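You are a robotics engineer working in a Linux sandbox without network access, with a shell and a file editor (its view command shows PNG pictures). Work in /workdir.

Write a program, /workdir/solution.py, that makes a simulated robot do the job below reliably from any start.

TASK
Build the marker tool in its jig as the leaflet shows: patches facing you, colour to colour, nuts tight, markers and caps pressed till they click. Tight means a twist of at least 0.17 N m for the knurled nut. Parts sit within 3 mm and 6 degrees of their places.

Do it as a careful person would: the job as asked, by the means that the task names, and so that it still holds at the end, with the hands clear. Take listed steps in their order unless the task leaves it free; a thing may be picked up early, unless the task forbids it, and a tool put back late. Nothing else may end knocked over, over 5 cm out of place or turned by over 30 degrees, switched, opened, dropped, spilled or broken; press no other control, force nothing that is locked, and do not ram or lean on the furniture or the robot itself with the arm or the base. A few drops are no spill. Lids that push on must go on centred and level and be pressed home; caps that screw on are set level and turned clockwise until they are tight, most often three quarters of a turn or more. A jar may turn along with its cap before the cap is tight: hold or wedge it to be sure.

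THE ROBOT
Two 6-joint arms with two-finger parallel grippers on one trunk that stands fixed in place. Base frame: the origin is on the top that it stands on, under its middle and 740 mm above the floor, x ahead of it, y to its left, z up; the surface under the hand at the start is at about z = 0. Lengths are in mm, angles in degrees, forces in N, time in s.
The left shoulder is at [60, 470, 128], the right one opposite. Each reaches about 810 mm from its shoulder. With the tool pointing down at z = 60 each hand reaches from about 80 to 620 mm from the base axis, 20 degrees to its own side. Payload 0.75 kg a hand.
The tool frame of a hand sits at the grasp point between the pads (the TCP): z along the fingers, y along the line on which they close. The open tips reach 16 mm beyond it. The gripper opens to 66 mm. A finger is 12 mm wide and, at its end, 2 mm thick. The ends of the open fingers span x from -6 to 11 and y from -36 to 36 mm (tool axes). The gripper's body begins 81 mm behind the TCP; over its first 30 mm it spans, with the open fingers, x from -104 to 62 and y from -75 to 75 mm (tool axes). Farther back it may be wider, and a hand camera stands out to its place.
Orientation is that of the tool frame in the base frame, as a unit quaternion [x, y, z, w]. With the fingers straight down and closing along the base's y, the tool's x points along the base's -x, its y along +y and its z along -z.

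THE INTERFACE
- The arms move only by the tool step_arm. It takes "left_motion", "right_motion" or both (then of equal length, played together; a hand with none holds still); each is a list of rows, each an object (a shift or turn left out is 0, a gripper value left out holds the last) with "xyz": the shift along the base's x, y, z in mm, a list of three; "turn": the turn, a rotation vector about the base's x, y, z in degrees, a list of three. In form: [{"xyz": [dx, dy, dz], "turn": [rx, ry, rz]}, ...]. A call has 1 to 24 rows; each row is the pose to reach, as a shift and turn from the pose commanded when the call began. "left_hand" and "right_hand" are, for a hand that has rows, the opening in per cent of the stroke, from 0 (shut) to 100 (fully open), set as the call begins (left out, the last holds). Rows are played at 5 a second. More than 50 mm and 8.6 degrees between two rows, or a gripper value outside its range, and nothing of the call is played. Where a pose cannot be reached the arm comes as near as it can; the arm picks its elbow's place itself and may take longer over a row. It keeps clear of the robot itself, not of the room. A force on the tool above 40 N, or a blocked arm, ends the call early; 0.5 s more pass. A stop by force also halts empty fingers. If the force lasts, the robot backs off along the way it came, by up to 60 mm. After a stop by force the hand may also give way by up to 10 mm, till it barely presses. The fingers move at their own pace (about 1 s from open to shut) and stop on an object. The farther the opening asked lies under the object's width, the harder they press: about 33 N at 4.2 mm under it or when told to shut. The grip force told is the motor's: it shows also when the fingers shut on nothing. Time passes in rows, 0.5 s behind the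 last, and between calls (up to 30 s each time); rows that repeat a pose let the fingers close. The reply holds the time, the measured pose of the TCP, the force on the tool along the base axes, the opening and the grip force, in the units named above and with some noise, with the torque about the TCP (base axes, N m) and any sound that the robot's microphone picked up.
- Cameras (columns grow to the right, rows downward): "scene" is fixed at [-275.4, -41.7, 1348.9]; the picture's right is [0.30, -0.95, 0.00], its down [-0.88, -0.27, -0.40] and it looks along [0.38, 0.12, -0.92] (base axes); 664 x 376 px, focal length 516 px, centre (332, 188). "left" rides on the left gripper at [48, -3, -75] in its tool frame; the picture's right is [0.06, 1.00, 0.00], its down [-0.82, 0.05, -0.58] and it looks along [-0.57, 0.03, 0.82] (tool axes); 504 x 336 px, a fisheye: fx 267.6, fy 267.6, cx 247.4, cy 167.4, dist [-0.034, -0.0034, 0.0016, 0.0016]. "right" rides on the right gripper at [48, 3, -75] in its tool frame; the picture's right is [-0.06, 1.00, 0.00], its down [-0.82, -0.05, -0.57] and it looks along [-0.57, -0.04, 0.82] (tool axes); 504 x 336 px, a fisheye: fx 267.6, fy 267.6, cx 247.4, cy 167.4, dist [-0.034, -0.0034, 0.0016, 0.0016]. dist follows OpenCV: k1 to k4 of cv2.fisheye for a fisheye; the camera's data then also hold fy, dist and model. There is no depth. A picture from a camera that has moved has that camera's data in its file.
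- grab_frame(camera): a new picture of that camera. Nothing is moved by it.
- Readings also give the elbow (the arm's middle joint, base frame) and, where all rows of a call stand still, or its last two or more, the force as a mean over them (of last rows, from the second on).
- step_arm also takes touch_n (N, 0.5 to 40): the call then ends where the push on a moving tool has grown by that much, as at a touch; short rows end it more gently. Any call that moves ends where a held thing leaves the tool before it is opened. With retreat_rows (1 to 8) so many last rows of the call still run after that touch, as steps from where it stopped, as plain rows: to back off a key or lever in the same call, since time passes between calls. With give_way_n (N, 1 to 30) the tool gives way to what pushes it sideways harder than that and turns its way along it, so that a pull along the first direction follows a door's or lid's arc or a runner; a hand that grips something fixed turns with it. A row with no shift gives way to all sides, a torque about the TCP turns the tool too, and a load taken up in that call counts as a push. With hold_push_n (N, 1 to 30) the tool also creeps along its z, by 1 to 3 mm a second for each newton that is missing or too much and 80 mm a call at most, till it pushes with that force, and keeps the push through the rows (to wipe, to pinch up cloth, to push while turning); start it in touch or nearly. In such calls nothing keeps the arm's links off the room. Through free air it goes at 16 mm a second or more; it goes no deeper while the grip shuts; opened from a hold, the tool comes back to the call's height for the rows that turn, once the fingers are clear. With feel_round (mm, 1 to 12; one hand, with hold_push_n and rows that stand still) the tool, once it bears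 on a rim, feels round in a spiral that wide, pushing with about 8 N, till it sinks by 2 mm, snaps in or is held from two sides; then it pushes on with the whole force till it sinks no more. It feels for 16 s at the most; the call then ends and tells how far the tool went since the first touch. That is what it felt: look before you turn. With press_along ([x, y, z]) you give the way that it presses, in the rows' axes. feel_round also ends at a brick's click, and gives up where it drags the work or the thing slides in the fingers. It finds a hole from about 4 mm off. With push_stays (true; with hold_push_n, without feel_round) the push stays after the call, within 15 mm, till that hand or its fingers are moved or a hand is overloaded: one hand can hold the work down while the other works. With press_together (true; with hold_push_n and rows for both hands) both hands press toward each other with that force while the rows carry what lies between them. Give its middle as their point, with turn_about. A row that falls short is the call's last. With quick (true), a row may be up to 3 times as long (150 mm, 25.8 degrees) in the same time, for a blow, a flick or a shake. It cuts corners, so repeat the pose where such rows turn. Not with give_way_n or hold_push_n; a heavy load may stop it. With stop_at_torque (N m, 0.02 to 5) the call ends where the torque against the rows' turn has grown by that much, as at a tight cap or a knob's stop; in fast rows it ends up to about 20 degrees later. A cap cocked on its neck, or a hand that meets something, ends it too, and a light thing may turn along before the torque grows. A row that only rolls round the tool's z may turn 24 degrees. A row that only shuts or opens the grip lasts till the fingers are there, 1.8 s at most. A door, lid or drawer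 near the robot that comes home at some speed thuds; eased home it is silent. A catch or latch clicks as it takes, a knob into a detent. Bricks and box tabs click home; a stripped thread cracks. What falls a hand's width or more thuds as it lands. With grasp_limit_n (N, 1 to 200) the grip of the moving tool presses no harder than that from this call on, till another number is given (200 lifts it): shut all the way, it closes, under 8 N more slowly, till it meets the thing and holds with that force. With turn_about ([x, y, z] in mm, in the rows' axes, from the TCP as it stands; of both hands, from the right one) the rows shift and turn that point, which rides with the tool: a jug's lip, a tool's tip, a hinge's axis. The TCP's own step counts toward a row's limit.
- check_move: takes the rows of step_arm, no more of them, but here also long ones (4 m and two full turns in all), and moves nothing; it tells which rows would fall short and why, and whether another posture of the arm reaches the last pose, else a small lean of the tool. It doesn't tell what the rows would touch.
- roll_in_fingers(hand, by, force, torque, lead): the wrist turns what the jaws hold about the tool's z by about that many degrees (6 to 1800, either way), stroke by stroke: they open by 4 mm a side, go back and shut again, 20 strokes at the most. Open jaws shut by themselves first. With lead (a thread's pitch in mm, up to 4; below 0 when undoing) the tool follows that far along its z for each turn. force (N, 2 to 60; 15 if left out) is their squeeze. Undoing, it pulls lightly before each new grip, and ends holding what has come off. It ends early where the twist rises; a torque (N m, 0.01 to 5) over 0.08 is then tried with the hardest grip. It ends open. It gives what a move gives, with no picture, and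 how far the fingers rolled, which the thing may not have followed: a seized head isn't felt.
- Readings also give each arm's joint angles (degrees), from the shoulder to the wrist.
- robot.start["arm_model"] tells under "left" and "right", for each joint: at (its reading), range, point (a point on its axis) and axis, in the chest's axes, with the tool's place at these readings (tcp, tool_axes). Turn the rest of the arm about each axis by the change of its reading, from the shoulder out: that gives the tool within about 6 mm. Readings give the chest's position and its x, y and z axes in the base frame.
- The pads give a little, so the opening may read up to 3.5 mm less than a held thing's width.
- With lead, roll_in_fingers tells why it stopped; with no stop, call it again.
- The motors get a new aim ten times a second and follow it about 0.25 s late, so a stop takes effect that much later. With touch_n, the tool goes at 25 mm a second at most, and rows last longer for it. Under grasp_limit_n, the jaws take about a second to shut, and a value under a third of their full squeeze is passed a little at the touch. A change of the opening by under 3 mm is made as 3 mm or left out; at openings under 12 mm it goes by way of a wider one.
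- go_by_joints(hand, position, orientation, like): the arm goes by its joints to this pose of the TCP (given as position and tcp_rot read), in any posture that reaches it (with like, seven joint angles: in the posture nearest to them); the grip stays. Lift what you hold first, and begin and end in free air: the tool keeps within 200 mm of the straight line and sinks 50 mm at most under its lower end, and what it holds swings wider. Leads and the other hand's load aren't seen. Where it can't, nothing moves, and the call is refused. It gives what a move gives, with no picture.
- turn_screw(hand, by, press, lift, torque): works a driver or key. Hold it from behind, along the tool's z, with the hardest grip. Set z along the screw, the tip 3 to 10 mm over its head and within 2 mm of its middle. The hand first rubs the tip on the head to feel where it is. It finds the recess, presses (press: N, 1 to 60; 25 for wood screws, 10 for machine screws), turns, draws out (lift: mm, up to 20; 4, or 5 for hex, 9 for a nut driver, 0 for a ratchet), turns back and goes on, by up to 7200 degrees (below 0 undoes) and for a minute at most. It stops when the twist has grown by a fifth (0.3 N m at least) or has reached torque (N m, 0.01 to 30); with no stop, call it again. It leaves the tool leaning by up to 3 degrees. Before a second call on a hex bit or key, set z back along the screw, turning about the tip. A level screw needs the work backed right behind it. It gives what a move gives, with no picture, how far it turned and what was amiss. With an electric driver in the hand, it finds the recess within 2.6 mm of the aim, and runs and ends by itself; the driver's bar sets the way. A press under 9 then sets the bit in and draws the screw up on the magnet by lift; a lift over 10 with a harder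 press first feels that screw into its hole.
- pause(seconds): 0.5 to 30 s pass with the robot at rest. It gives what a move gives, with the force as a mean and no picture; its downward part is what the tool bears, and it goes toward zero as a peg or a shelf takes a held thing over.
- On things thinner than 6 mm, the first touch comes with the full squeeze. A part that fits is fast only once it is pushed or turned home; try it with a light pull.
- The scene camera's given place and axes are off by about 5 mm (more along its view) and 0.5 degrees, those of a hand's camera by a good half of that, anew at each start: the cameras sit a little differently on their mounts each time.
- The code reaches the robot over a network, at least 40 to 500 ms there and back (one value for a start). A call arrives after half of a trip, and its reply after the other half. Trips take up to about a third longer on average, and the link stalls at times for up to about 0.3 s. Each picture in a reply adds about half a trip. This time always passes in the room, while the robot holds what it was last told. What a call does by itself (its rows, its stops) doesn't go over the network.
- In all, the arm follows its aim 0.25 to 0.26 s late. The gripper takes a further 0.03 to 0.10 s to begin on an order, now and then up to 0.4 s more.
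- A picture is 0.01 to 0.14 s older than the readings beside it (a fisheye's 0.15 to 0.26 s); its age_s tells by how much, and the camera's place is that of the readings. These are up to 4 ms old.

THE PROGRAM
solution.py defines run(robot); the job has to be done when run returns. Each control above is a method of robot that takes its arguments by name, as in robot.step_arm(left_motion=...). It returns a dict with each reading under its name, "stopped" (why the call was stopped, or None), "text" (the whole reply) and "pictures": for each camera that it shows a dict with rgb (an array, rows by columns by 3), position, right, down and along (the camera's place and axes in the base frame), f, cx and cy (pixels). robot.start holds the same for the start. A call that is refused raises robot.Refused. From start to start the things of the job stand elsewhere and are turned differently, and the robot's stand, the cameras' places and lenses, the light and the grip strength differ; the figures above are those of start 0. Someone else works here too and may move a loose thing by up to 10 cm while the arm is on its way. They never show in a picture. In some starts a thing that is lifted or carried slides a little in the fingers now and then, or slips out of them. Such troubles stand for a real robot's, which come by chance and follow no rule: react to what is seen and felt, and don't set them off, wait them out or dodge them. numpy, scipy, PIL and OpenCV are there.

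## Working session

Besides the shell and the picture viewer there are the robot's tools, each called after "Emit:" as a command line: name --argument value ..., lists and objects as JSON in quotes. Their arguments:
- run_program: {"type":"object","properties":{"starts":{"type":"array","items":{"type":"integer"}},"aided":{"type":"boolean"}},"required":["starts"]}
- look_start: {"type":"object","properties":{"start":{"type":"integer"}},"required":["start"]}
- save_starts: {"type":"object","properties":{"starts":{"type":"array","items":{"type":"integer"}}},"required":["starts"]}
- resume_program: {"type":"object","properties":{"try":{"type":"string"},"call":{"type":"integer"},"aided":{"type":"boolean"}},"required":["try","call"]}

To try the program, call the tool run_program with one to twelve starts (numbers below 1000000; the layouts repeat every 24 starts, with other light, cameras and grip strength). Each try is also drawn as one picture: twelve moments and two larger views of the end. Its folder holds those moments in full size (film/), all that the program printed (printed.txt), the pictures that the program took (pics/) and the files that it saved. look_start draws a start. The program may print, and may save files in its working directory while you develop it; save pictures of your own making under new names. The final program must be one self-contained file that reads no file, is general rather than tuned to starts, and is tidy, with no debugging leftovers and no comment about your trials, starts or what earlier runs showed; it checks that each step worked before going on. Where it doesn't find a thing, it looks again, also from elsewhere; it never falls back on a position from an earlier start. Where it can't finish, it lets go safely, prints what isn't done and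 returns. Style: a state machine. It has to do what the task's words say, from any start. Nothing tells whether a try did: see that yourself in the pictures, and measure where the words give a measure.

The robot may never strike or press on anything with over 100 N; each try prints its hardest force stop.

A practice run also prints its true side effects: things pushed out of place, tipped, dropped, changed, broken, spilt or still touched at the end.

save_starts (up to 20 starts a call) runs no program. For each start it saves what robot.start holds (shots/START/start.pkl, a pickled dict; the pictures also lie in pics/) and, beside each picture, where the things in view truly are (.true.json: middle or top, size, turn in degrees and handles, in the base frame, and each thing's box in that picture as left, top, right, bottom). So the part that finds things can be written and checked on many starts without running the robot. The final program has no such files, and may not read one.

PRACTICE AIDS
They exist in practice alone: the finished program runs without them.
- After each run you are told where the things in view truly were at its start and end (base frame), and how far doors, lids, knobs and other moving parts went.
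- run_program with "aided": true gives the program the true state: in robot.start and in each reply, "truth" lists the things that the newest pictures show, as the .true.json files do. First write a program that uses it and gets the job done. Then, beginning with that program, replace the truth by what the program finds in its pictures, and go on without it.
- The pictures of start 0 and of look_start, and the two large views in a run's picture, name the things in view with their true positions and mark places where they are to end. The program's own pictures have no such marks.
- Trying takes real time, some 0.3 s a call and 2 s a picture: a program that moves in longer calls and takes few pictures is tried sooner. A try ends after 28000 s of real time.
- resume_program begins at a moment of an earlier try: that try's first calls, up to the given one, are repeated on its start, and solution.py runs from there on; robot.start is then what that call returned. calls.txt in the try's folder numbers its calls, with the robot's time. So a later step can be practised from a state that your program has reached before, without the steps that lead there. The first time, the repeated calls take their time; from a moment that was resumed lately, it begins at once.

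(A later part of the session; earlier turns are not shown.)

```bash
cd /workdir; cat src/f_parts.py src/g_room.py src/i_grasp.py
```

```text
# --------------------------------------------------------------------- parts

COLOURS = ("orange", "purple", "teal")
ROUND = ("spring", "plunger", "nut", "marker", "cap")
BORES, STUDS = (-30.0, 0.0, 30.0), (-66.0, 66.0)
HOUSING_TOP, PLATE_TOP, SEAT = 80.0, 90.0, 10.0


def jig_shape():
    boxes = [(-109.5, 109.5, -44, 44, 0, 10)]
    for side in (-1, 1):
        span = lambda a, b: sorted((side * a, side * b))
        boxes += [(*span(56, 85), -23.8, 23.8, 10, 74.7), (*span(78.3, 85), -23.8, 23.8, 74.7, 84.5),
                  (*span(56, 78.3), -23.8, -17.4, 74.7, 84.5), (*span(56, 78.3), 17.4, 23.8, 74.7, 84.5)]
    return Shape(boxes, marks=[ring(10, 4.7, x, y) for x in (-98, 98) for y in (-33, 33)])


def patch(x):
    return outline(*[(x + dx, -17, z) for dx, z in ((-11.4, 51.3), (11.4, 51.3), (11.4, 75.7), (-11.4, 75.7))])


SHAPES = {
    "jig": jig_shape(),
    "marker rack": Shape([(-85, 85, -85, 25, 0, 8.5), (-75, 75, -16, 16, 8.5, 40.5)],
                         [(x, -62, 8.5, 23.5, 4.9) for x in (-52, 0, 52)]),
    "plate rack": Shape([(-90, 90, -90.5, 28.6, 0, 8), (-49, -42, -23, 23, 8, 16), (42, 49, -23, 23, 8, 16)],
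                        [(x, -62.6, 8, 20.3, 6.4) for x in (-55, 0, 55)]),
    "housing": Shape([(-78, 78, -17, 17, 64.7, 80), (-46.5, 46.5, -17, 17, 8.3, 64.7)],
                     [(0, 0, 0, 3, 30)] + [(x, 0, 80, 98, 2.3) for x in STUDS],
                     [ring(80, 11.25, x) for x in BORES] + [patch(x) for x in BORES]),
    "plate": Shape([(-78, 78, -17, 17, 0, 10)], (),
                   [ring(10, 10.2, x) for x in BORES] + [ring(10, 3.5, x) for x in STUDS]),
    "spring": Shape(rounds=[(0, 0, 0, 30, 10.2)], marks=[ring(0, 10.2), ring(30, 10.2)], clear=True),
    "plunger": turned_shape((2, 34.5, 10.95), (34.5, 50, 9), marks=[ring(50, 6.1)]),
    "nut": turned_shape((4, 15, 11.9), (15, 16, 11.05), marks=[ring(16, 3.0)]),
    "marker": turned_shape((0, 84.5, 5.7), (84.5, 86.3, 7), (86.3, 107.6, 5), (107.6, 117, 2.5), (117, 122, 1.8)),
    "cap": turned_shape((0, 48.8, 7.6), marks=[ring(0, 5.8)]),
}


# ------------------------------------------------------------- keeping clear

FINGER_STATIONS = np.array([15.5, 10, 4, -3, -11, -20, -30, -42, -55, -72])
STRAYS = 40.0
FOOT_ZONE = turned_shape((0, 86, 115))


def body_balls(arm, q, width):
    """Balls (x, y, z, radius) that cover an arm with its hand. The fingers are points and come first."""
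    T, points, axes = arm.chain(q + arm.fix[:6])
    fingers = finger_points(width, FINGER_STATIONS).reshape(-1, 3)
    hand = np.vstack([np.c_[fingers, np.zeros(len(fingers))], HAND_BALLS])
    hand[:, :3] = place(T, hand[:, :3])
    shoulder, elbow, wrist = points[1:4]
    corner = shoulder + turn(-axes[1] * 11.31) @ (elbow - shoulder) * 0.98
    links = [(*(elbow + t * (wrist - elbow)), 36) for t in np.linspace(0.1, 0.9, 6)]
    links += [(*(p + side * 33 * axes[1]), 24) for p in (corner, elbow) for side in (-1, 1)]
    return np.vstack([hand, links]) + np.r_[arm.fix[12:], 0]


def guard_gap(arm, q, width):
    """How far the hand is from the zone round its arm's foot that the robot, going by its readings, keeps out of."""
    if norm((arm.nominal(q)[:3, 3] - arm.shoulder)[:2]) > 300:
        return math.inf
    balls = body_balls(arm, q - arm.fix[:6], width)
    return (FOOT_ZONE.distance(balls[:, :3] - arm.fix[12:] - arm.shoulder * (1, 1, 0)) - balls[:, 3]).min()


def fixed_things():
    """The robot's pole and the arms' feet."""
    foot = turned_shape((0, 22, 112), (22, 150, 66))
    return [Thing("pole", turned_shape((0, 900, 52)), pose()),
            Thing("foot", foot, pose((60, 470, 0))), Thing("foot", foot, pose((60, -470, 0)))]


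class Room:
    """What the hands have to keep clear of."""

    def __init__(self):
        self.things = fixed_things()
        self.wall = 595.0

    def standing(self, *skip):
        return [t for t in self.things if t.T is not None and t not in skip]

    def gaps(self, balls, skip=()):
        """Each ball's distance from the nearest thing, up to 40 mm."""
        centres, radii = balls[:, :3], balls[:, 3]
        gaps = np.minimum(self.wall - centres[:, 1] - radii, 40.0)
        things = self.standing(*skip)
        middles, sizes = np.array([t.middle for t in things]), np.array([t.shape.radius for t in things])
        near = np.linalg.norm(centres - middles[:, None], axis=2) < sizes[:, None] + radii + 40
        for thing, which in zip(things, near):
            if which.any():
                gaps[which] = np.minimum(gaps[which], thing.distance(centres[which]) - radii[which])
        return gaps

    def clearance(self, arm, q, width):
        """How far an arm and its load are from everything, and from the layer where strays may lie."""
        balls = body_balls(arm, q, width)
        if arm.load is not None:
            hull = place(arm.tool(q) @ arm.hold, arm.load.shape.hull)
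            balls = np.vstack([balls, np.c_[hull, np.zeros(len(hull))]])
        return min(self.gaps(balls, [arm.load]).min(), (balls[:, 2] - balls[:, 3]).min() - STRAYS, guard_gap(arm, q, width))

    def leg_is_free(self, arm, a, b, width, needs):
        """Whether the joints can go straight from a to b. needs gives the room wanted at a point."""
        ends = arm.tool(a)[:3, 3], arm.tool(b)[:3, 3]
        count = math.ceil(max(norm(ends[0] - ends[1]) / 18, np.abs(b - a).max() / 5, 1))
        for i in sorted(range(1, count + 1), key=lambda i: -(i & -i)):
            q = a + (b - a) * i / count
            if self.clearance(arm, q, width) < needs(q):
                return False
        return True

    def way(self, arm, goal, width):
        """Joint readings that lead to the goal through free air, or None."""
        start = arm.q
        ends = [(arm.tool(q), self.clearance(arm, q, width)) for q in (start, goal)]

        def needs(q):
            at = arm.tool(q)[:3, 3]
            return min([18.0] + [room - 2 + 0.12 * norm(at - T[:3, 3]) for T, room in ends])

        def detours(q):
            T = arm.tool(q)
            out = unit((T[:3, 3] - arm.shoulder) * (1, 1, 0))
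            for up, away in ((50, 0), (110, 0), (60, 60), (60, -60), (170, 0), (130, 110), (130, -110), (0, 90)):
                new = arm.solve(shifted(T, up * EZ + away * out), q)
                if new is not None and self.clearance(arm, new, width) >= needs(new):
                    yield new

        known = {}

        def free(a, b):
            key = a.tobytes() + b.tobytes()
            if key not in known:
                known[key] = self.leg_is_free(arm, a, b, width, needs)
            return known[key]

        if free(start, goal):
            return [goal]
        firsts = [q for q in detours(start) if free(start, q)]
        lasts = [q for q in detours(goal) if free(q, goal)]
        middles = list(detours((start + goal) / 2))
        middles += [np.r_[max(q[0], 20), -5, 85, 0, 90, q[5]] for q in (start, goal, (start + goal) / 2)]
        ways = [[q] for q in firsts + lasts + middles] + [[a, b] for a in firsts for b in lasts]
        ways += [[a, m, b] for a in firsts[:2] for m in middles[-3:] for b in lasts[:2]]
        length = lambda way: np.abs(np.diff([start, *way, goal], axis=0)[:, :5]).sum() + 15 * len(way)
        for way in sorted(ways, key=length):
            if all(free(a, b) for a, b in zip([start] + way, way + [goal])):
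                return way + [goal]
        return None


# ----------------------------------------------------------- planning grasps

PAD_MIDDLE, FINGER_END = 2.7, 15.5
HOVER = 42.0
LEFT_SHOULDER = Linkage("left").shoulder
# For each kind: its width in the fingers, the squeeze, the height of the grasp and that of the
# fingertips when the tool is upright, and how far it is lifted to come free.
GRIPS = {"housing": (34, 200, 68, 59, 30), "plate": (34, 200, 5.5, 1.8, 35), "spring": (20.4, 200, 22, 17.5, 40),
         "plunger": (18, 200, 43, 37, 40), "nut": (23.2, 200, 11, 6, 40), "marker": (11.4, 200, 58, 50, 48),
         "cap": (15.2, 200, 31, 24, 45)}
LEANS = {"housing": (0, 15, -15, 30, -30), "plate": (0, 8, -8), "nut": (0,),
         "marker": (0, 15, 25, 35, 45, 55, 65, 75)}
ANY_LEAN = (0, 15, -15, 30, -30, 45, -45, 55, -55, 65, -65, 78, -78, 90, -90, 105, -105)


def holds_of(thing, ferry):
    """Poses of a thing in the hand, each with the lean that the tool has when the thing is upright."""
    _, _, height, tips, _ = GRIPS[thing.kind]
    leans = ANY_LEAN if ferry and thing.kind in ROUND else LEANS.get(thing.kind, ANY_LEAN[:11])
    for lean, look in itertools.product(leans, (0,) if thing.kind in ROUND else (0, 180)):
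        R, deep = tool_turn(look, lean), height - tips
        if is_lying(thing.T):
            slant = math.radians(abs(90 - abs(lean)))
            deep = min(deep, (thing.shape.rounds[0, 4] - 1 - 5.5 * math.sin(slant)) / max(math.cos(slant), 0.1))
            if slant > 1:
                continue
        pad = np.array([0.5 if thing.kind == "nut" else PAD_MIDDLE, 0, FINGER_END - deep])
        yield inverse(pose(EZ * height - R @ pad, R)), lean


def spins_of(thing, T):
    """The poses that are as good as T, by the thing's symmetry."""
    if thing.kind not in ROUND:
        return [T @ flat_pose(0, 0, 0, a) for a in ((0, 180) if thing.kind == "plate" else (0,))]
    if is_lying(T):
        level = unit(np.cross(EZ, T[:3, 2]))
        return [pose(T[:3, 3], np.c_[np.cross(y, T[:3, 2]), y, T[:3, 2]]) for y in (level, -level)]
    return [T @ flat_pose(0, 0, 0, a) for a in range(0, 360, 15)]


def sources_of(thing, ferry):
    """The equal poses at which a thing may be taken."""
    sources = spins_of(thing, thing.T)
    if thing.kind == "spring" and is_lying(thing.T):
        sources += spins_of(thing, end_for_end(thing))
    return sources


def reachable(arm, T):
    """The joint readings for a pose in the usual posture, or None."""
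    return next((q for q in arm.solutions(T, 6) if q[4] > 14 and q[2] > 30), None)


def strain(q):
    return (abs(q[5]) / 150) ** 4 + (q[3] / 45) ** 2 + (max(55 - q[2], 0) / 15) ** 2 + (max(40 - q[4], 0) / 20) ** 2


def crowding(room, arm, q, width, thing):
    """A cost for how close the hand comes to other things; infinite where it would touch."""
    balls = body_balls(arm, q, width)
    fingers, floor = balls[:, 3] == 0, support(room.standing(), balls[:, :2])
    if (balls[:, 2] - floor).min() < -1:
        return math.inf
    balls[:, 2] = np.maximum(balls[:, 2], floor + 3)
    gaps = room.gaps(balls, [thing])
    finger_gap = gaps[fingers].min()
    body_gap = min(gaps[~fingers].min(), (balls[~fingers, 2] - balls[~fingers, 3]).min(), guard_gap(arm, q, width))
    return math.inf if finger_gap < 0.8 or body_gap < 3 else 6 / (finger_gap + 1) + 25 / (body_gap + 2)


def backed(T, distance):
    return T @ pose((0, 0, -distance))


def best_approach(room, arm, thing, poses, hold, rise):
    """Of a thing's equal poses, the one best worked at with a hold: (cost, pose, opening)."""
    best, options = (math.inf, None, None), []
    for T in poses:
        tool = T @ inverse(hold)
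        qs = [reachable(arm, at) for at in (tool, backed(tool, HOVER), shifted(tool, rise * EZ))]
        if all(q is not None and np.abs(q - qs[0]).max() < 60 for q in qs):
            options.append((max(strain(q) for q in qs), T, qs))
    for cost, T, qs in sorted(options, key=lambda option: option[0]):
        for spare in (20, 12, 7):
            width, total = GRIPS[thing.kind][0] + spare, cost + 14 / spare
            for q, share in zip(qs, (1, 0.2, 0.2)):
                if total < best[0]:
                    total += share * crowding(room, arm, q, width, thing)
            if total < best[0]:
                best = total, T, width
    return best


class Plan:
    """How an arm takes a thing (at one of its equal poses) and where it puts it."""

    def __init__(self, cost, arm, hold, source, opening, target, release):
        self.cost, self.arm, self.hold = cost, arm, hold
        self.source, self.opening, self.target, self.release = source, opening, target, release


def plan_move(room, arm, thing, target, rise, ferry=False):
    """The best plan to bring a thing to a target from a height above it, or None."""
    sources, best = sources_of(thing, ferry), None
    for hold, lean in holds_of(thing, ferry):
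        cost = ((abs(lean) - 90 * is_lying(target)) / 22) ** 2 + (lean < -20 and not ferry) * 3
        if best is None or cost < best.cost:
            take = best_approach(room, arm, thing, sources, hold, GRIPS[thing.kind][4])
            if take[1] is not None:
                put = best_approach(room, arm, thing, spins_of(thing, target), hold, rise)
                cost += take[0] + put[0]
                if cost < (best.cost if best else math.inf):
                    best = Plan(cost, arm, hold, *take[1:], *put[1:])
    return best


def free_spots(room, thing, arm):
    """Free places on the bench where an arm may set a thing down for the left one, the best first."""
    points = Chart([], (120, 440, -80, 460), 20).points(10).reshape(-1, 3)
    gaps = np.min([t.distance(points) for t in room.standing(thing)], axis=0) - thing.shape.radius
    reach = lambda shoulder: np.linalg.norm((points - shoulder)[:, :2], axis=1)
    cost = 900 / np.clip(gaps, 1e-3, 70) + sum(np.maximum(np.abs(reach(shoulder) - 360) - 110, 0) ** 2 / 400
                                               for shoulder in (arm.shoulder, LEFT_SHOULDER))
    spots = []
    for i in np.argsort(cost):
        if cost[i] < 110 and all(norm(points[i, :2] - spot[:2]) > 35 for spot in spots):
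            spots.append(points[i] * (1, 1, 0))
    return spots[:8]


def resting_poses(thing, spot, lying):
    if lying:
        return [lying_pose(thing.shape, spot, yaw) for yaw in range(0, 360, 45)]
    return [flat_pose(*spot, yaw) for yaw in ((0,) if thing.kind in ROUND else range(0, 360, 45))]


def plan_aside(room, arm, left, thing, goal, rise):
    """A plan to set a thing down on the bench, from where the left arm can bring it to its goal; or None."""
    if all(best_approach(room, arm, thing, sources_of(thing, True), hold, 30)[1] is None for hold, _ in holds_of(thing, True)):
        return None
    for spot in free_spots(room, thing, arm):
        options, was = [], thing.T
        for thing.T in resting_poses(thing, spot, thing.kind in ("cap", "marker") or is_lying(was)):
            onward = plan_move(room, left, thing, goal, rise)
            if onward is not None:
                options.append((onward.cost, thing.T))
        thing.T = was
        for _, T in sorted(options, key=lambda option: option[0]):
            plan = plan_move(room, arm, thing, T, 50, True)
            if plan is not None:
                return plan
    return None


def viewpoint(room, arm, point, look, far, skip, slant):
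    """Joint readings from which the camera sees a point well, about along a heading; or None."""
    options = []
    for swing, lean, more in itertools.product((0, 25, -25, 55, -55), (5, -12, 22, 40), (0, 45, 100)):
        options.append((abs(swing) / 30 + abs(lean - slant) / 25 + more / 35, look + swing, lean, far + more))
    for _, toward, lean, distance in sorted(options):
        R = tool_turn(toward, lean)
        eye = point - distance * R @ arm.mount[:3, :3] @ unit([0, -0.26, 1])
        q = reachable(arm, pose(eye - R @ arm.true_mount()[:3, 3], R))
        if q is not None and room.clearance(arm, q, 66) > 10:
            if not any(t.hides(eye, point[None], 4)[0] for t in room.standing(*skip)):
                return q
    return None
```

```bash
cd /workdir; cat src/h_find.py
```

```text
# ------------------------------------------------------------ finding things

BENCH = (0.0, 620.0, -290.0, 660.0)


class Chart:
    """A grid over a part of the bench, onto which the views are laid at a chosen height."""

    def __init__(self, views, bounds=BENCH, step=2.0):
        self.views, self.step = views, step
        self.xy = np.stack(np.meshgrid(np.arange(*bounds[:2], step), np.arange(*bounds[2:], step), indexing="ij"), -1)
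        self.fields = {}

    def points(self, z):
        return np.dstack([self.xy, z + np.zeros(self.xy.shape[:2])])

    def laid(self, z, others=()):
        """For each view, its pixel under each cell, and how much it counts there."""
        points = self.points(z)
        for view in self.views:
            weight = np.clip((560 - np.linalg.norm(points - view.eye, axis=-1)) / 260, 0, 1)
            uv = np.zeros(self.xy.shape, np.float32)
            uv[weight > 0], seen = in_sight(view, points[weight > 0], others)
            weight[weight > 0] *= seen
            yield view, uv, weight.astype(np.float32)

    def edges(self, z):
        """The edges at a height, as vectors of twice their direction."""
        if z not in self.fields:
            total, count = 0.0, 0.7
            for view, uv, weight in self.laid(z):
                image = np.log(cv2.GaussianBlur(sample(view.rgb, uv).astype(np.float32), (0, 0), 0.7) + 12)
                gx, gy = (cv2.Sobel(image, -1, *order) / 8 for order in ((0, 1), (1, 0)))
                field = np.dstack([(gx * gx - gy * gy).sum(2), 2 * (gx * gy).sum(2)])
                weight = cv2.erode(weight, np.ones((5, 5)))
                total += field * (weight / (np.hypot(field[..., 0], field[..., 1]) + 0.004))[..., None]
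                count += weight
            self.fields[z] = cv2.GaussianBlur(total / count[..., None], (0, 0), 0.8)
        return self.fields[z]

    def peaks(self, score, count, apart):
        """The cells of the best scores that lie some way apart."""
        score, found = score.copy(), []
        for _ in range(count):
            cell = np.unravel_index(score.argmax(), score.shape)
            found.append(cell)
            score[np.linalg.norm(self.xy - self.xy[cell], axis=-1) < apart] = -np.inf
        return found

    def likely_poses(self, shape, base, levels, yaws, count=3):
        """Upright poses at which a shape's level edges best match those of the chart."""
        half, scores = int(shape.radius / self.step + norm(shape.middle[:2]) / self.step) + 2, []
        for yaw in yaws:
            score = 0.0
            for level in levels:
                edges = shape.edges[(np.abs(shape.edges[:, 2] - level) < 0.1) & (np.abs(shape.edges[:, 5]) < 0.1)]
                at = np.rint(edges[:, :3] @ about(2, yaw).T / self.step).astype(int) + half
                twice = 2 * (np.arctan2(edges[:, 4], edges[:, 3]) + math.radians(yaw + 90))
                for k, part in enumerate((np.cos(twice), np.sin(twice))):
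                    kernel = np.zeros((2 * half + 1,) * 2, np.float32)
                    np.add.at(kernel, (at[:, 0], at[:, 1]), part)
                    score += cv2.filter2D(self.edges(base + level)[..., k], -1, kernel, borderType=cv2.BORDER_CONSTANT)
            scores.append(score)
        best = np.argmax(scores, axis=0)
        return [flat_pose(*self.xy[c], base, yaws[best[c]]) for c in self.peaks(np.max(scores, axis=0), count, 25)]


def nearest_views(views, point, count=7, others=()):
    """The closest views that have a point in sight."""
    around = point + np.array([(0, 0, 0), (25, 0, 0), (-25, 0, 0), (0, 25, 0), (0, -25, 0)])
    seeing = [v for v in views if norm(v.eye - point) < 520 and in_sight(v, around, others)[1].sum() > 1]
    return sorted(seeing, key=lambda v: norm(v.eye - point))[:count]


LEVELS = {"jig": (10, 84.5), "marker rack": (8.5, 40.5), "plate rack": (8,), "housing": (80,), "plate": (10,)}


def find_big(kind, chart, others, bases=(0.0,), yaws=range(0, 360, 4)):
    """The best pose of an upright thing with straight edges, and the share of its edges found."""
    shape, fits = SHAPES[kind], []
    for base in bases:
        for T in chart.likely_poses(shape, base, LEVELS[kind], yaws):
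            views = nearest_views(chart.views, place(T, shape.middle))
            for turned in (T, T @ flat_pose(0, 0, 0, 180)) if kind in ("housing", "plate rack") else (T,):
                turned = shifted(turned, place(T, shape.middle) - place(turned, shape.middle))
                fits.append(fit_edges(shape, turned, views, (4, 4, 4, 1, 1, 3), others))
    return max(fits, key=lambda fit: fit[1])


# Colours are log(R / G), log(B / G), counted from a neutral grey.
HUES = {"orange": (0.64, -0.77), "purple": (0.44, 0.9), "teal": (-1.0, 0.05)}
MAT_COLOUR = np.array([-0.18, 0.15])


def chroma(view):
    if "chroma" not in view.cache:
        light = np.log(cv2.GaussianBlur(view.rgb.astype(np.float32), (0, 0), 0.8) + 3)
        view.cache["chroma"] = light[..., ::2] - light[..., 1:2]
    return view.cache["chroma"] - view.arm.cast


def balance_colours(arm, views):
    """Takes a camera's colour cast from the mat, which fills most of the bench."""
    points, arm.cast = Chart([], (80, 460, -200, 560), 12).points(0).reshape(-1, 3), np.zeros(2, np.float32)
    seen = [sample(chroma(v), uv[ok]) for v in views if v.arm is arm for uv, ok in [in_sight(v, points)]]
    arm.cast = (np.median(np.vstack(seen), axis=0) - MAT_COLOUR).astype(np.float32)


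def evidence(view, colour):
    """From 0 to 1, how much each pixel looks like a colour or, with none, like a spring's thin wire."""
    if ("evidence", colour) not in view.cache:
        if colour:
            a, b = HUES[colour]
            along, off = chroma(view) @ np.float32((a, b)), np.abs(chroma(view) @ np.float32((-b, a)))
            value = (along - 1.1 * np.maximum(off - 0.08, 0) - 0.22) / 0.2
        else:
            smooth = cv2.GaussianBlur(view.rgb, (0, 0), 0.8).astype(np.float32)
            plain = cv2.GaussianBlur(cv2.medianBlur(view.rgb, 9), (0, 0), 0.8).astype(np.float32)
            fine = cv2.GaussianBlur(np.linalg.norm(smooth - plain, axis=2), (0, 0), 0.8)
            value = np.maximum(fine / np.median(fine[open_mask(view) > 0]) - 1.3, 0) / 4
            value = cv2.morphologyEx(value, cv2.MORPH_CLOSE, cv2.getStructuringElement(cv2.MORPH_ELLIPSE, (5, 5)))
        view.cache["evidence", colour] = np.clip(value, 0, 1 if colour else 9).astype(np.float32)
    return view.cache["evidence", colour]


def own_evidence(view, thing, colour):
    """A mask of the pixels where a known thing itself shows a colour or fine lines."""
    mask = np.zeros(view.rgb.shape[:2], np.uint8)
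    if thing.kind == "housing" or thing.kind in ROUND and colour in (None, thing.colour):
        points = patch(BORES[COLOURS.index(colour)])[:, :3] if colour and thing.kind == "housing" else thing.shape.rims
        hull = cv2.convexHull(view.project(place(thing.T, points)).astype(np.int32))
        cv2.polylines(cv2.fillConvexPoly(mask, hull, 1), [hull], True, 1, 5)
    elif colour is None:
        for u, v in edge_samples(view, thing.shape, thing.T, spacing=2)[1]:
            cv2.circle(mask, (round(u), round(v)), 3, 1, -1)
    return mask > 0


def unexplained(view, colour, others):
    """The pixels where the known things give no evidence of their own."""
    mask = open_mask(view) > 0
    for thing in others:
        if thing.kind in SHAPES and angle_between(thing.middle - view.eye, view.T[:3, 2]) < 85:
            key = "own", thing.kind, thing.T.tobytes(), colour
            if key not in view.cache:
                view.cache[key] = np.nonzero(own_evidence(view, thing, colour))
            mask[view.cache[key]] = False
    return mask.astype(np.float32)


BORE_RINGS = np.array([ring(z, 8)[::3, :3] for z in (0, 30)])


class Blob:
    """The evidence for a small part round one place, against which its outline is tried."""

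    def __init__(self, views, colour, others, point, size):
        self.layers = []
        for view in views:
            far = norm(point - view.eye)
            grid = np.stack(np.meshgrid(np.arange(0, 504, 4), np.arange(0, 336, 4)), -1) + 1.5
            off = np.linalg.norm(grid - view.project(point), axis=-1)
            near = off < 1.3 * size * view.f / far + 6
            seen = near.astype(np.float32)
            seen[near] = in_sight(view, view.eye + view.rays(grid[near]) * (far - 16), others)[1]
            seen = (cv2.resize(seen, view.rgb.shape[1::-1]) > 0.7) * unexplained(view, colour, others)
            value = evidence(view, colour)
            if colour is None:
                core = cv2.resize((off < 11 * view.f / far).astype(np.float32), view.rgb.shape[1::-1]) * seen > 0.5
                value = np.minimum(value / max(np.percentile(value[core], 40), 0.5), 1) if core.any() else value
            both = np.dstack([((2.6 if colour else 2) * value - 1) * seen, seen]) * (far / view.f) ** 2
            self.layers.append((view, np.cumsum(both, axis=1, dtype=np.float32)))

    def score(self, shape, T):
        hollow = self.measure(place(T, BORE_RINGS), True) if shape.clear else (0, 0)
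        return self.measure(place(T, shape.rims))[0] - hollow[0]

    def measure(self, points, through=False):
        """The evidence inside the points' outline (or through two rings), less that against, and the area seen."""
        total = np.zeros(2)
        for view, sums in self.layers:
            uv = view.project(points).astype(np.float32)
            if through:
                area, uv = cv2.intersectConvexConvex(*map(cv2.convexHull, uv))
                if area < 4:
                    continue
            hull = cv2.convexHull(uv)[:, 0]
            hull = np.vstack([hull, hull[:1]])
            run = np.r_[0, np.cumsum(np.hypot(*np.diff(hull, axis=0).T))]
            at = np.linspace(0, run[-1], 161)
            u, v = np.interp(at, run, hull[:, 0]), np.interp(at, run, hull[:, 1])
            total += (v[2::2] - v[:-2:2]) @ sample(sums, np.c_[np.clip(u[1::2] - 0.5, 0, 503), v[1::2]])
        return total

    def climb(self, shape, T, moves, scales=(3, 1.5, 0.7)):
        """Moves a pose by the given twists while its score grows."""
        best = self.score(shape, T)
        for scale in scales:
            for _ in range(5):
                before = best
                for move in np.vstack([moves, -moves]):
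                    new = twisted(T, scale * move, place(T, shape.middle))
                    score = self.score(shape, new)
                    if score > best:
                        T, best = new, score
                if best == before:
                    break
        return T, best

    def contrast(self, shape, T):
        """How much more evidence there is inside the outline than round it, from 0 to about 1."""
        points = place(T, shape.rims)
        middle = place(T, shape.middle)
        inner, outer = self.measure(points), self.measure(points + 9 * unit(points - middle))
        around = (outer[0] - inner[0] - 50) / (outer[1] - inner[1] + 100)
        if shape.clear:
            inner -= self.measure(place(T, BORE_RINGS), True)
        return (min(inner[0] / (inner[1] + 100), 1) - around) / 2


def support(things, xy):
    """The height of what a small part would rest on."""
    points = np.concatenate([xy, np.full(np.shape(xy)[:-1] + (1,), 4.0)], -1)
    height = np.zeros(points.shape[:-1])
    for thing in things:
        if thing.kind in ("jig", "marker rack", "plate rack"):
            height = np.where(thing.distance(points) < 1, thing.shape.boxes[0, 2, 1], height)
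    return height


def is_lying(T):
    return abs(T[2, 2]) < 0.7


def lying_pose(shape, point, yaw):
    """A round part lying on a point with its z axis along a heading."""
    R = np.c_[-EZ, heading(yaw + 90), heading(yaw)]
    return pose(point + EZ * shape.rounds[:, 4].max() - R @ shape.middle, R)


SLIDES, SPIN = np.eye(6)[:2], np.eye(6)[5:] * 3


def refit(thing, views, others, slack=3.0):
    """A resting part's pose as the views show it, and how sure it is that it is there (above 0.4: it is)."""
    shape, lying = thing.shape, is_lying(thing.T)
    if thing.kind == "spring":
        blob = Blob(views, None, others, thing.middle, 45)
        T, _ = blob.climb(shape, thing.T, np.vstack([SLIDES, SPIN]) if lying else SLIDES, (2, 1, 0.4))
        return T, blob.contrast(shape, T)
    tilt, rise = 4.0 if lying else 0.5, 0.25 if thing.kind == "nut" else 0.7
    T, share = fit_edges(shape, thing.T, views, (slack, slack, rise, tilt, tilt, slack), others, (6, 4, 3, 2, 1.5, 1, 1))
    if thing.kind == "nut":
        return T, min(share * 1.3, nut_likeness(T, views, others))
    return T, min(share * 1.3, 1.5 * colour_shown(thing, T, views, others) if thing.colour else 1)


def best_reading(views, kinds, colour, others, point):
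    """The part, standing or lying, that best explains the views round a point, and how sure that is."""
    blob, tried = Blob(views, colour, others, point + 12 * EZ, 70), []
    for kind in kinds:
        shape = SHAPES[kind]
        lying = [lying_pose(shape, point, yaw) for yaw in range(0, 180 if len(shape.rounds) == 1 else 360, 15)]
        for T, moves in ((pose(point), SLIDES), (max(lying, key=lambda T: blob.score(shape, T)), [*SLIDES, *SPIN])):
            T, score = blob.climb(shape, T, np.array(moves), (4, 2, 1))
            tried.append([Thing(kind, shape, T, colour), blob.contrast(shape, T), score])
    most = max(score for _, _, score in tried)
    for reading in tried:
        if colour and reading[1] > 0.4 and reading[2] > 0.6 * most:
            reading[0].T, reading[1] = refit(reading[0], views, others)
        elif colour:
            reading[1] = 0.0
    return max(tried, key=lambda reading: max(reading[1], 0) * reading[2])[:2]


def find_blobs(chart, kinds, colour, others, count):
    """Things of some kinds where a colour, or wire, stands out; each with its contrast, the best first."""
    floor = support(others, chart.xy)
    total, weights = 0.0, 0.0
    for view, uv, weight in chart.laid(floor + 10, others):
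        weight = weight * sample(unexplained(view, colour, others), uv, cv2.INTER_NEAREST)
        spread = lambda image: cv2.GaussianBlur(image, (0, 0), (3 if colour else 5) / chart.step)
        total = total + spread(sample(np.minimum(evidence(view, colour), 1), uv) * weight)
        weights = weights + spread(weight)
    score = total / (weights + 0.5) * (np.min([t.distance(chart.points(floor + 10)) for t in others], axis=0) > 4)
    found = []
    for cell in chart.peaks(score, count, 20):
        point = np.r_[chart.xy[cell], floor[cell]]
        if score[cell] > 0.2 and all(thing.distance(point + 10 * EZ) > 6 for thing, _ in found):
            thing, contrast = best_reading(nearest_views(chart.views, point + 10 * EZ, 6, others), kinds, colour, others, point)
            if all(norm(thing.middle - other.middle) > 14 for other, _ in found):
                found.append((thing, contrast))
    return sorted(found, key=lambda reading: -reading[1])


def nut_likeness(T, views, others):
    """Near 1 where the views show a grey disc with a dark hole in it."""
    disc, values = place(T, ring(16, 7.5)[::4, :3]), []
    for view in views:
        uv, seen = in_sight(view, np.vstack([place(T, (0, 0, 16)), disc]), others)
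        if seen.all():
            light, tint = sample(view.rgb, uv).mean(1), np.median(sample(chroma(view), uv[1:]), axis=0)
            values.append(min(3 * (1 - light[0] / np.percentile(light[1:], 20)), 1) * (norm(tint) < 0.15))
    return sum(values) / (len(values) + 0.3)


def find_nuts(chart, others):
    """Nuts standing on the bench or on a base, each with how likely it is, the best first."""
    shape, found = SHAPES["nut"], []
    for base in (0.0, 10.0):
        for T in chart.likely_poses(shape, base, (16,), (0,), 12):
            if abs(support(others, T[:2, 3]) - base) < 3 and min(t.distance(place(T, (0, 0, 12))) for t in others) > 4:
                views = nearest_views(chart.views, T[:3, 3], 6, others)
                T, share = fit_edges(shape, T, views, (3, 3, 1.5, 0.1, 0.1, 0.1), others, (3, 2, 1.5, 1))
                found.append((Thing("nut", shape, T), nut_likeness(T, views, others) * min(share / 0.4, 1)))
    return sorted(found, key=lambda reading: -reading[1])


def patches_match(T, views, others):
    """How well the housing's patches show where they would be at the pose T."""
    points, total = place(T, [(x, -17.5, 64) for x in BORES]), 0.0
    for view in views:
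        uv, seen = in_sight(view, points, [*others, Thing("housing", SHAPES["housing"], T)], -0.3)
        total += seen @ [2 * sample(evidence(view, colour), at[None])[0] - 1 for colour, at in zip(COLOURS, uv)]
    return total


def find_leaflet(bench, points, views, others):
    """The leaflet leans back behind the jig; its print gives most of the scene's points."""
    points = place(inverse(bench), points)
    x, y, z = points[(points[:, 0] > 200) & (points[:, 2] > 5) & (np.abs(points[:, 1]) < 240)].T
    A, usual = np.c_[np.ones(len(x)), y, z], np.array([248, 0, 0.58])
    plane, firm = usual, np.diag([0.01, 400, 25])
    for scale in (20, 10, 5, 3, 2, 2):
        weighted = A.T / (1 + ((x - A @ plane) / scale) ** 2) ** 2
        plane = np.linalg.solve(weighted @ A + firm, weighted @ x + firm @ usual)
    R = about(2, -math.degrees(math.atan(plane[1]))) @ about(1, math.degrees(math.atan(plane[2])))
    sheet, T = Shape([(0, 1, -210, 210, 0, 297)]), bench @ pose((plane[0], 0, 0), R)
    views = sorted(views, key=lambda view: -len(edge_samples(view, sheet, T)[0]))[:6]
    T, _ = max((fit_edges(sheet, T @ pose((0, side, 0)), views, (1, 8, 4, 0.3, 0.3, 0.3), others, (5, 3, 1.5), T[:3, :3])
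                for side in range(-40, 41, 10)), key=lambda fit: fit[1])
    return Thing("leaflet", Shape([(0, 160, -216, 216, 0, 305), (-12, 0, -216, 216, -14, 8)]), T)


def open_end_lead(thing, views, others):
    """Above 0 where the hole of a cap or plunger shows at the end at which its pose has it."""
    top, lead = thing.shape.rounds[:, 3].max(), 0.0
    for z, out, hollow in ((0, -1, thing.kind == "cap"), (top, 1, thing.kind != "cap")):
        for view in views:
            toward = place(inverse(thing.T), view.eye) - (0, 0, z)
            facing, side = out * unit(toward)[2], unit(toward * (1, 1, 0)) * 7
            points = [(0, 0, z)] + [(*(about(2, a) @ side)[:2], z - out * 5) for a in (-40, 0, 40)]
            uv, seen = in_sight(view, place(thing.T, points), others)
            if facing > 0.25 and seen.all():
                light = np.log(sample(view.rgb, uv).max(1) + 3.0)
                dark = np.clip((light[1:].min() - light[0] - 0.4) / 0.25, -1, 1)
                lead += (dark if hollow else -dark) * facing * (200 / norm(toward)) ** 2
    return lead


def end_for_end(thing):
    return thing.T @ twisted(pose(), np.r_[0, 0, 0, 180, 0, 0], thing.shape.middle)


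def colour_shown(thing, T, views, others):
    """The share of a round part's coloured body that shows its colour, were it at the pose T."""
    z0, z1 = thing.shape.rounds[0, 2:4]
    points, total, count = place(T, np.linspace(z0 + 4, z1 - 4, 12)[:, None] * EZ), 0.0, 0.2
    for view in nearest_views(views, points[-1], 6, others):
        uv, seen = in_sight(view, points, others, 3.0)
        sideways = 1 - (unit(view.eye - points[-1]) @ T[:3, 2]) ** 2
        total += sideways * sample(evidence(view, thing.colour), uv[seen]).sum()
        count += sideways * seen.sum()
    return total / count
```

```bash
cd /workdir; cat src/k_cell.py; cat dev/harness.py dev/build.py dev/x4.py dev/off.py dev/truth.py
```

```text
# ------------------------------------------------------------------ the cell

PARK = {"left": ((300, 470, 260), 0), "right": ((300, -470, 260), 0)}
# Place of the tool, heading of the camera, lean and its heading.
SURVEY = {
    "left": [((190, 270, 200), -15, -20, -5), ((180, 140, 210), 0, -25, -20), ((190, 260, 210), 25, 20, -155),
             ((350, 110, 180), 70, 25, -110), ((420, 470, 210), 155, -25, 170), ((340, 420, 210), 25, -25, 30),
             ((260, 440, 220), 15, -20, 0), ((410, 460, 190), 25, 30, -145), ((220, 430, 180), -45, 0, 0),
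             ((170, 80, 210), 125, 30, -35), ((390, 280, 210), 165, 20, -20), ((410, 490, 250), -170, 30, 20)],
    "right": [((390, -110, 230), -65, 20, 100), ((390, -40, 200), -35, 25, 130), ((160, 30, 200), 5, 20, 160),
              ((170, -110, 220), 95, -20, 90), ((310, -100, 190), 95, -20, 85), ((320, -180, 190), 100, 5, -55),
              ((350, -170, 200), 160, 20, -35), ((410, -100, 230), -180, 30, -25)],
}


class Cell:
    """The two arms in their room, and what they have found there."""

    def __init__(self, robot):
        self.robot, self.room = robot, Room()
        self.left, self.right = self.arms = [Arm(self, side) for side in ("left", "right")]
        self.views, self.sounds = [], []
        self.jig = None

    def call(self, name, **arguments):
        reply = getattr(self.robot, name)(**arguments)
        if "left_position" in reply:
            for arm in self.arms:
                arm.take(reply)
                if arm.load is not None:
                    arm.load.T = arm.T @ arm.hold
        return reply

    def picture(self, arm):
        return View(arm, self.call("grab_frame", camera=arm.side)["pictures"][arm.side])

    def travel(self, arm, q, rest=2, width=None):
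        """Goes to joint readings through free air, after the other arm has made room."""
        for other in self.arms:
            if other is not arm and norm(other.T[:3, 3] - PARK[other.side][0]) > 40 and q is not None:
                self.go(other, reachable(other, pose(PARK[other.side][0], tool_turn(0))), 0)
        self.go(arm, q, rest, width)

    def go(self, arm, q, rest, width=None):
        way = None if q is None else self.room.way(arm, q, max(arm.width, width or 0))
        if way is None:
            raise Trouble(f"the {arm.side} arm has no free way")
        arm.follow(way, rest=rest, width=width)

    def look_from(self, arm, q):
        self.travel(arm, q, width=66 if arm.load is None else None)
        return self.picture(arm)

    def arm_for(self, point):
        return self.left if point[1] > -30 else self.right

    def look_at(self, point, looks, far=150.0, skip=(), slant=5):
        """Views of a point along about the given headings."""
        arm, views = self.arm_for(point), []
        for look in looks:
            q = viewpoint(self.room, arm, point, look, far, skip, slant)
            if q is not None and self.room.way(arm, q, 66) is not None:
                views.append(self.look_from(arm, q))
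        return views

    def look_over(self):
        """Views of the whole bench, with both hands."""
        views = []
        for arm in self.arms:
            for point, *turns in SURVEY[arm.side]:
                for lift in (0, 50):
                    q = reachable(arm, pose(point + lift * EZ, tool_turn(*turns)))
                    if q is not None and self.room.clearance(arm, q, 66) > 5 and self.room.way(arm, q, 66) is not None:
                        views.append(self.look_from(arm, q))
                        break
        return views

    def add(self, kind, T, colour=None, shape=None):
        self.room.things.append(Thing(kind, shape or SHAPES[kind], T, colour))
        return self.room.things[-1]

    def survey(self):
        """Looks over the bench with both hands, calibrates the arms and finds the large things."""
        room = self.room
        unknown = [self.add("bench", pose(), shape=Shape([(30, 600, -700, 600, 0, 135)])),
                   self.add("leaflet", pose((455, 200, 0), about(1, 30)), shape=Shape([(0, 10, -260, 260, 0, 330)]))]
        try:
            self.views = self.look_over()
        finally:
            room.things = [t for t in room.things if t not in unknown]
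        points = calibrate(self.arms, self.views)
        for arm in self.arms:
            balance_colours(arm, self.views)
        jig, share = find_big("jig", Chart(self.views, (80, 420, 0, 400)), [], yaws=range(78, 103, 3))
        if share < 0.4:
            raise Trouble("the jig was not found")
        for arm in self.arms:
            arm.fix[14] -= jig[2, 3]
        for view in self.views:
            view.set_pose(shifted(view.T, -jig[2, 3] * EZ))
        self.jig = self.add("jig", flat_pose(*jig[:2, 3], 0, yaw_of(jig) - 180))
        bench = self.jig.T @ flat_pose(0, 0, 0, 90)
        room.wall = place(bench, (0, 436, 0))[1]
        self.add("other kit", bench, shape=Shape([(-60, 215, -900, -405, 0, 100), (250, 420, -900, -535, 0, 260)]))
        room.things.append(find_leaflet(bench, points - jig[2, 3] * EZ, self.views, room.standing()))
        chart = Chart(self.views, step=2.5)
        for kind, yaws in (("marker rack", range(-150, -30, 4)), ("plate rack", range(-150, -30, 4))):
            T, share = find_big(kind, chart, room.standing(), yaws=yaws)
            if share > 0.35:
                self.add(kind, T)

    def detect(self, lost, views, bounds=BENCH, blanks=()):
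        """Looks for lost parts in the views, the plainest kinds first. Blanks are places known to be empty."""
        room, fine, coarse = self.room, Chart(views, bounds, 2.0), Chart(views, bounds, 3.0)
        of = lambda *kinds: [part for part in lost if part.kind in kinds and part.T is None]
        for part in lost:
            part.T = None
        for part in of("housing"):
            T, share = find_big("housing", fine, room.standing(), yaws=range(0, 180, 4))
            if share > 0.4:
                others = room.standing()
                part.T = max((T, T @ flat_pose(0, 0, 0, 180)), key=lambda T: patches_match(T, views, others))
        for part in of("plate"):
            T, share = find_big("plate", fine, room.standing(), (16.0, 0.0), range(0, 180, 4))
            part.T = T if share > 0.4 else None
        for part, rack in itertools.product(of("marker"), [t for t in room.things if t.kind == "marker rack"]):
            holes = [rack.T @ pose((x, 0, 8.5)) for x in (-52, 0, 52)]
            shown = [colour_shown(part, T, views, room.standing()) for T in holes]
            part.T = holes[np.argmax(shown)] if max(shown) > 0.3 else None
        if of("nut"):
            for part, (found, likeness) in zip(of("nut"), find_nuts(fine, room.standing())):
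                part.T = found.T if likeness > 0.5 else None
        for colour in COLOURS + (None,):
            wanted = [part for part in of("plunger", "cap", "marker", "spring") if part.colour == colour]
            kinds = sorted({part.kind for part in wanted})
            readings = find_blobs(coarse, kinds, colour, room.standing(), 5 if colour else 10) if wanted else []
            for found, contrast in readings:
                part = next((part for part in wanted if part.kind == found.kind and part.T is None), None)
                if part is not None and contrast > 0.4 and all(norm(found.middle - p) > 15 for p in blanks):
                    part.T = found.T


# ---- development harness
import pickle as _pk, time as _tm, threading as _th, os as _os, sys as _sys, faulthandler as _fh, traceback as _tb, io as _io
np.set_printoptions(suppress=True,precision=2,linewidth=170)
class _Rec:
    def __init__(s,robot):
        s._r=robot; s.start=robot.start; s.Refused=robot.Refused; s.log=[]; s.truth=robot.start.get('truth'); s.first=0; s.cell=None; s.time=0
    def __getattr__(s,name):
        if name.startswith('_'): raise AttributeError(name)
        def f(**k):
            r=getattr(s._r,name)(**k); s.truth=r.get('truth',s.truth); s.time=r.get('time_s',s.time); d=dict(r)
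            if s.cell is not None: d['_arms']=[dict(aim_q=a.aim_q.copy(),fix=a.fix.copy(),hold=a.hold,load=str(a.load)) for a in s.cell.arms]
            s.log.append((name,k,d)); return r
        return f
    def save(s):
        _pk.dump(dict(start=s.start,log=s.log,first=s.first),open('log.pkl','wb'))
class _P(_pk.Pickler):
    def persistent_id(s,o):
        if isinstance(o,_Rec): return 'robot'
        if isinstance(o,Shape):
            for k,v in SHAPES.items():
                if v is o: return 'shape:'+k
        if isinstance(o,dict) and any(isinstance(k,tuple) or k in('open','chroma') for k in o) and all(isinstance(v,(np.ndarray,tuple)) for v in o.values()): return 'cache'
        if isinstance(o,type) and o.__module__==Thing.__module__: return 'class:'+o.__name__
class _U(_pk.Unpickler):
    def persistent_load(s,k):
        return s.robot if k=='robot' else {} if k=='cache' else SHAPES[k[6:]] if k.startswith('shape:') else globals()[k[6:]]
def _keep(R,obj,note=''):
    n=R.first+len(R.log); _P(open('state%d.pkl'%n,'wb')).dump(obj); print('[%d t=%.0f] %s'%(n,R.time,note))
def _restore(R,run,n):
    u=_U(open('/workdir/runs/%s/state%d.pkl'%(run,n),'rb')); u.robot=R; R.first=n; o=u.load()
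    c=o[0] if isinstance(o,tuple) else getattr(o,'cell',o); R.cell=c
    for a in c.arms:
        a.astray=bool(np.any(a.astray)); was=a.read[:3,3]; a.take(R.start)
        if norm(was-a.read[:3,3])>3: print('REPLAY DIVERGED',a.side,was,a.read[:3,3]); a.forget_aim()
    return o
_run0=run
def run(robot):
    R=_Rec(robot); t0=_tm.time()
    def dog():
        _tm.sleep(_LIMIT); print('WATCHDOG'); _sys.stdout.flush(); _fh.dump_traceback(); R.save(); _os._exit(3)
    _th.Thread(target=dog,daemon=True).start()
    try: _run0(R)
    except Exception: print(_tb.format_exc()[-1500:])
    finally:
        R.save(); print('real %.0f s cpu %.0f s'%(_tm.time()-t0,_tm.process_time()))
import sys,glob
src=''.join(open(f).read() for f in sorted(glob.glob('/workdir/src/*.py')))
extra=''.join(open('/workdir/dev/'+f).read() for f in sys.argv[1:])
open('/workdir/solution.py','w').write(src+'\n'+extra+open('/workdir/dev/harness.py').read())
compile(open('/workdir/solution.py').read(),'s','exec')
_LIMIT=600
def _STOP(job,where=None): return job.part.kind=='nut' and where
def show(r): print([l for l in r['text'].split('\n') if not l.startswith(('right','chest','left_','left joints','time'))])
def run(robot):
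    job=_restore(robot,'028_start26',335); c=job.cell; arm=c.left; c.right.astray=True; S=job.steps; S[8].part,S[9].part=S[9].part,S[8].part
    c.detect([s.part for s in S if s.part.kind=='marker'],c.views)
    job.run(job.choose); h=job.hand; nut=h.part
    h.sink(3,3); h.look(); _keep(robot,job,'nut on')
    def roll(q6,step,**o):
        a=arm.aim_q.copy(); n=math.ceil(abs(q6-a[5])/step); t=robot.time
        r=arm.play([np.r_[a[:5],a[5]+(q6-a[5])*(i+1)/n] for i in range(n)]+[np.r_[a[:5],q6]],**o)
        print('  roll',round(arm.q[5]),round(robot.time-t,1),twist_between(h.goal,pose(arm.T[:3,3]))[:3],arm.force,arm.torque,(r['stopped'] or '')[:90],r.get('sound')); return r
    tip=place(inverse(h.part_pose),arm.T[:3,3])[2]
    for k in range(10):
        r=roll(-160,20,stop_at_torque=0.2)
        arm.load=None; arm.grip(34,3); v=c.picture(arm); nut.T=shifted(h.goal,4*EZ)
        T,s=fit_edges(nut.shape,nut.T,[v],(0.5,0.5,3,1,1,1),reaches=(6,4,3,2,1.5,1)); print(k,twist_between(h.goal,T),round(s,2),[t for t in robot.truth if 'nut' in t['name'] and t['centre'][2]>50][0]['yaw'])
        if r['stopped']: break
        roll(160,22); arm.settle(pose(T[:3,3]+tip*EZ,arm.T[:3,:3]),side=1,height=1.5,tries=2); arm.grip(0,3,grasp_limit_n=15)
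    _keep(robot,job,'nut turned')
import sys,pickle,glob,time,types
import numpy as np
np.set_printoptions(suppress=True,precision=2,linewidth=170)
SRC=''.join(open(f).read() for f in sorted(glob.glob('/workdir/src/*.py')))
open('/workdir/dev/prog.py','w').write(SRC); sys.path.insert(0,'/workdir/dev')
import prog; from prog import *
def load(name):
    D=pickle.load(open(f'/workdir/runs/{name}/log.pkl','rb'))
    cell=types.SimpleNamespace(robot=types.SimpleNamespace(start=D['start']))
    arms=[Arm(cell,h) for h in('left','right')]; views=[]
    for n,(c,k,r) in enumerate(D['log']):
        if 'left_position' in r:
            for a in arms: a.take(r)
        if c=='grab_frame' and k['camera']!='scene':
            v=View(arms[k['camera']=='right'],r['pictures'][k['camera']]); v.call=n+1; v.truth=r.get('truth'); views.append(v)
    return arms,views,D
def sheet(ims,cols,f='/workdir/v/a.png'):
    w=max(i.shape[1] for i in ims);h=max(i.shape[0] for i in ims); M=np.zeros((h*((len(ims)+cols-1)//cols),w*cols,3),np.uint8)
    for k,i in enumerate(ims): M[(k//cols)*h:(k//cols)*h+i.shape[0],(k%cols)*w:(k%cols)*w+i.shape[1]]=i if i.ndim==3 else i[...,None]
    cv2.imwrite(f,M[...,::-1])
def ortho(views,o,ex,ey,w,h,s=5,mincos=0.5,grid=10,gain=1.6):
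    o,ex,ey=map(lambda a:np.array(a,float),(o,ex,ey)); n=np.cross(ex,ey)
    u,v=np.meshgrid((np.arange(int(w*s))+.5)/s-w/2,h/2-(np.arange(int(h*s))+.5)/s); P=o+u[...,None]*ex+v[...,None]*ey
    L=[sample(V.rgb,V.project(P),cv2.INTER_CUBIC) for V in views if unit(V.eye-o)@n>mincos]
    A=(255*np.clip(np.median(L,0)*gain/255,0,1)**0.75).astype(np.uint8)
    for x in np.arange(-(w//2//grid)*grid,w/2,grid):
        for y in np.arange(-(h//2//grid)*grid,h/2,grid): cv2.circle(A,(int((x+w/2)*s),int((h/2-y)*s)),1+int(x==0 and y==0),(255,255,0) if x and y else (255,0,0),-1)
    return A
def load19():
    arms,views,D=load('009_start19'); fixes,Ts=pickle.load(open('/workdir/dev/c19.pkl','rb'))
    for a,f in zip(arms,fixes): a.fix[:]=f
    for v in views: v.locate()
    for v,T in zip(views,Ts): v.set_pose(T)
    return arms,views,D
def crop(v,p,r=45,s=4,gain=1.7):
    u=v.project(p) if len(p)==3 else np.array(p); M=np.array([[-s,0,(r+u[0])*s],[0,-s,(r+u[1])*s]])
    A=cv2.warpAffine(v.rgb,M,(2*r*s,2*r*s),flags=cv2.INTER_CUBIC)
    return (255*np.clip(A*gain/255,0,1)**0.75).astype(np.uint8),M
import os
def cal(name,n=None):
    arms,views,D=load(name); f=f'/workdir/runs/{name}/cal.pkl'; views=views[:n]
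    if not os.path.exists(f):
        use=[a for a in arms if any(v.arm is a for v in views)]
        pts=calibrate(use,views); pickle.dump(([a.fix for a in arms],[v.T for v in views],pts),open(f,'wb'))
    fixes,Ts,pts=pickle.load(open(f,'rb'))
    for a,x in zip(arms,fixes): a.fix[:]=x
    for v,T in zip(views,Ts): v.locate(); v.set_pose(T)
    return arms,views,pts
RUNS=['010_start%d'%s for s in(29,32,41,47,33,36)]
def big(r): return [Thing(k,SHAPES[k],T) for k,T in pickle.load(open(f'/workdir/runs/{r}/big.pkl','rb'))]
def to_mine(r):
    from truth import truth
    TR=truth(int(r.split('start')[1])); B={t.kind:t for t in big(r)}
    a=np.array([[t for t in TR if t['name'].endswith(n)][0]['centre'][:2] for n in('housing','plate','orange marker')]); b=np.array([B[k].T[:2,3] for k in('housing','plate','marker rack')])
    A,Bc=a-a.mean(0),b-b.mean(0); th=np.arctan2((A[:,0]*Bc[:,1]-A[:,1]*Bc[:,0]).sum(),(A*Bc).sum()); R=about(2,np.degrees(th))
    T=pose(np.r_[b.mean(0),0]-R@np.r_[a.mean(0),0],R)
    for t in TR: t['p']=place(T,t['centre'])
    return TR
import pickle as _pk
class _U(_pk.Unpickler):
    def persistent_load(s,k):
        return None if k=='robot' else {} if k=='cache' else SHAPES[k[6:]] if k.startswith('shape:') else getattr(prog,k[6:])
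def state(run,n): return _U(open('/workdir/runs/%s/state%d.pkl'%(run,n),'rb')).load()
def log(run): return pickle.load(open(f'/workdir/runs/{run}/log.pkl','rb'))
def trace(run,a=0,b=None,side='left'):
    D=log(run); L=Linkage(side); k0=side=='right'; G=D['log']
    for i,(n,k,r) in list(enumerate(G))[a:b]:
        if side+'_position' not in r or n=='grab_frame': print(D['first']+i+1,n); continue
        T=pose(r[side+'_position'],Rotation.from_quat(r[side+'_tcp_rot']).as_matrix()); q=L.refine(np.delete(np.array(r[side+'_joint angles'],float),2),T)
        aim=G[min(i+1,len(G)-1)][2]['_arms'][k0]['aim_q']; L.fix=r['_arms'][k0]['fix']
        print(D['first']+i+1,n[:4],len(k.get(side+'_motion',[])),L.tool(q)[:3,3],'d',twist_between(T,L.nominal(aim)).round(1),'dq',aim-q,'F',np.array(r.get(side+'_mean force',r[side+'_force'])),r[side+'_width'],r['stopped'] or '')
def pics(run,calls=None):
    D=log(run); return [list(r['pictures'].values())[0]['rgb'] for i,(n,k,r) in enumerate(D['log']) if n=='grab_frame' and (calls is None or D['first']+i+1 in calls)]
def bright(i,g=1.7): return (255*np.clip(i*g/255,0,1)**0.75).astype(np.uint8)
def plot(curves,w=420,h=320,title=''):
    A=np.full((h,w,3),255,np.uint8); al=np.vstack([np.c_[x,y] for x,y in curves]); lo,hi=al.min(0),al.max(0); hi=np.maximum(hi,lo+1e-6)
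    f=lambda p:np.c_[20+(p[:,0]-lo[0])/(hi[0]-lo[0])*(w-40),h-20-(p[:,1]-lo[1])/(hi[1]-lo[1])*(h-50)].astype(np.int32)
    for k,(x,y) in enumerate(curves):
        P=f(np.c_[x,y]); col=[(200,0,0),(0,130,0),(0,0,220),(200,120,0),(150,0,150),(0,150,150)][k%6]; cv2.polylines(A,[P],False,col,1,cv2.LINE_AA)
        for p in P: cv2.circle(A,tuple(map(int,p)),2,col,-1)
    cv2.putText(A,'%s x %.2f..%.2f y %.2f..%.2f'%(title,lo[0],hi[0],lo[1],hi[1]),(5,15),0,0.45,(0,0,0),1,cv2.LINE_AA); return A
def views_of(run,c):
    """views of a run's pictures, by call number, with the calibration of cell c"""
    D=log(run); out={}
    for i,(n,k,r) in enumerate(D['log']):
        if 'left_position' in r:
            for a in c.arms: a.take(r)
        if n=='grab_frame': out[D['first']+i+1]=View(c.arms[k['camera']=='right'],r['pictures'][k['camera']])
    return out
def drawn(v,th,r=45,s=4,gain=1.7,T=None):
    T=th.T if T is None else T; A,M=crop(v,place(T,th.shape.middle),r,s,gain)
    for u in edge_samples(v,th.shape,T,spacing=2.5)[1]: cv2.circle(A,tuple(int(x) for x in M@np.r_[u,1]),1,(255,0,0),-1)
    return A
import json,glob,pickle,numpy as np
def truth(s):
    out=[]
    for f in sorted(glob.glob(f'/workdir/shots/{s%24}/pics/*.true.json'),reverse=True):
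        for t in json.load(open(f))['things']:
            if not any(o['name']==t['name'] and np.linalg.norm(np.subtract(o['centre'],t['centre']))<3 for o in out): out.append(t)
    return out
```

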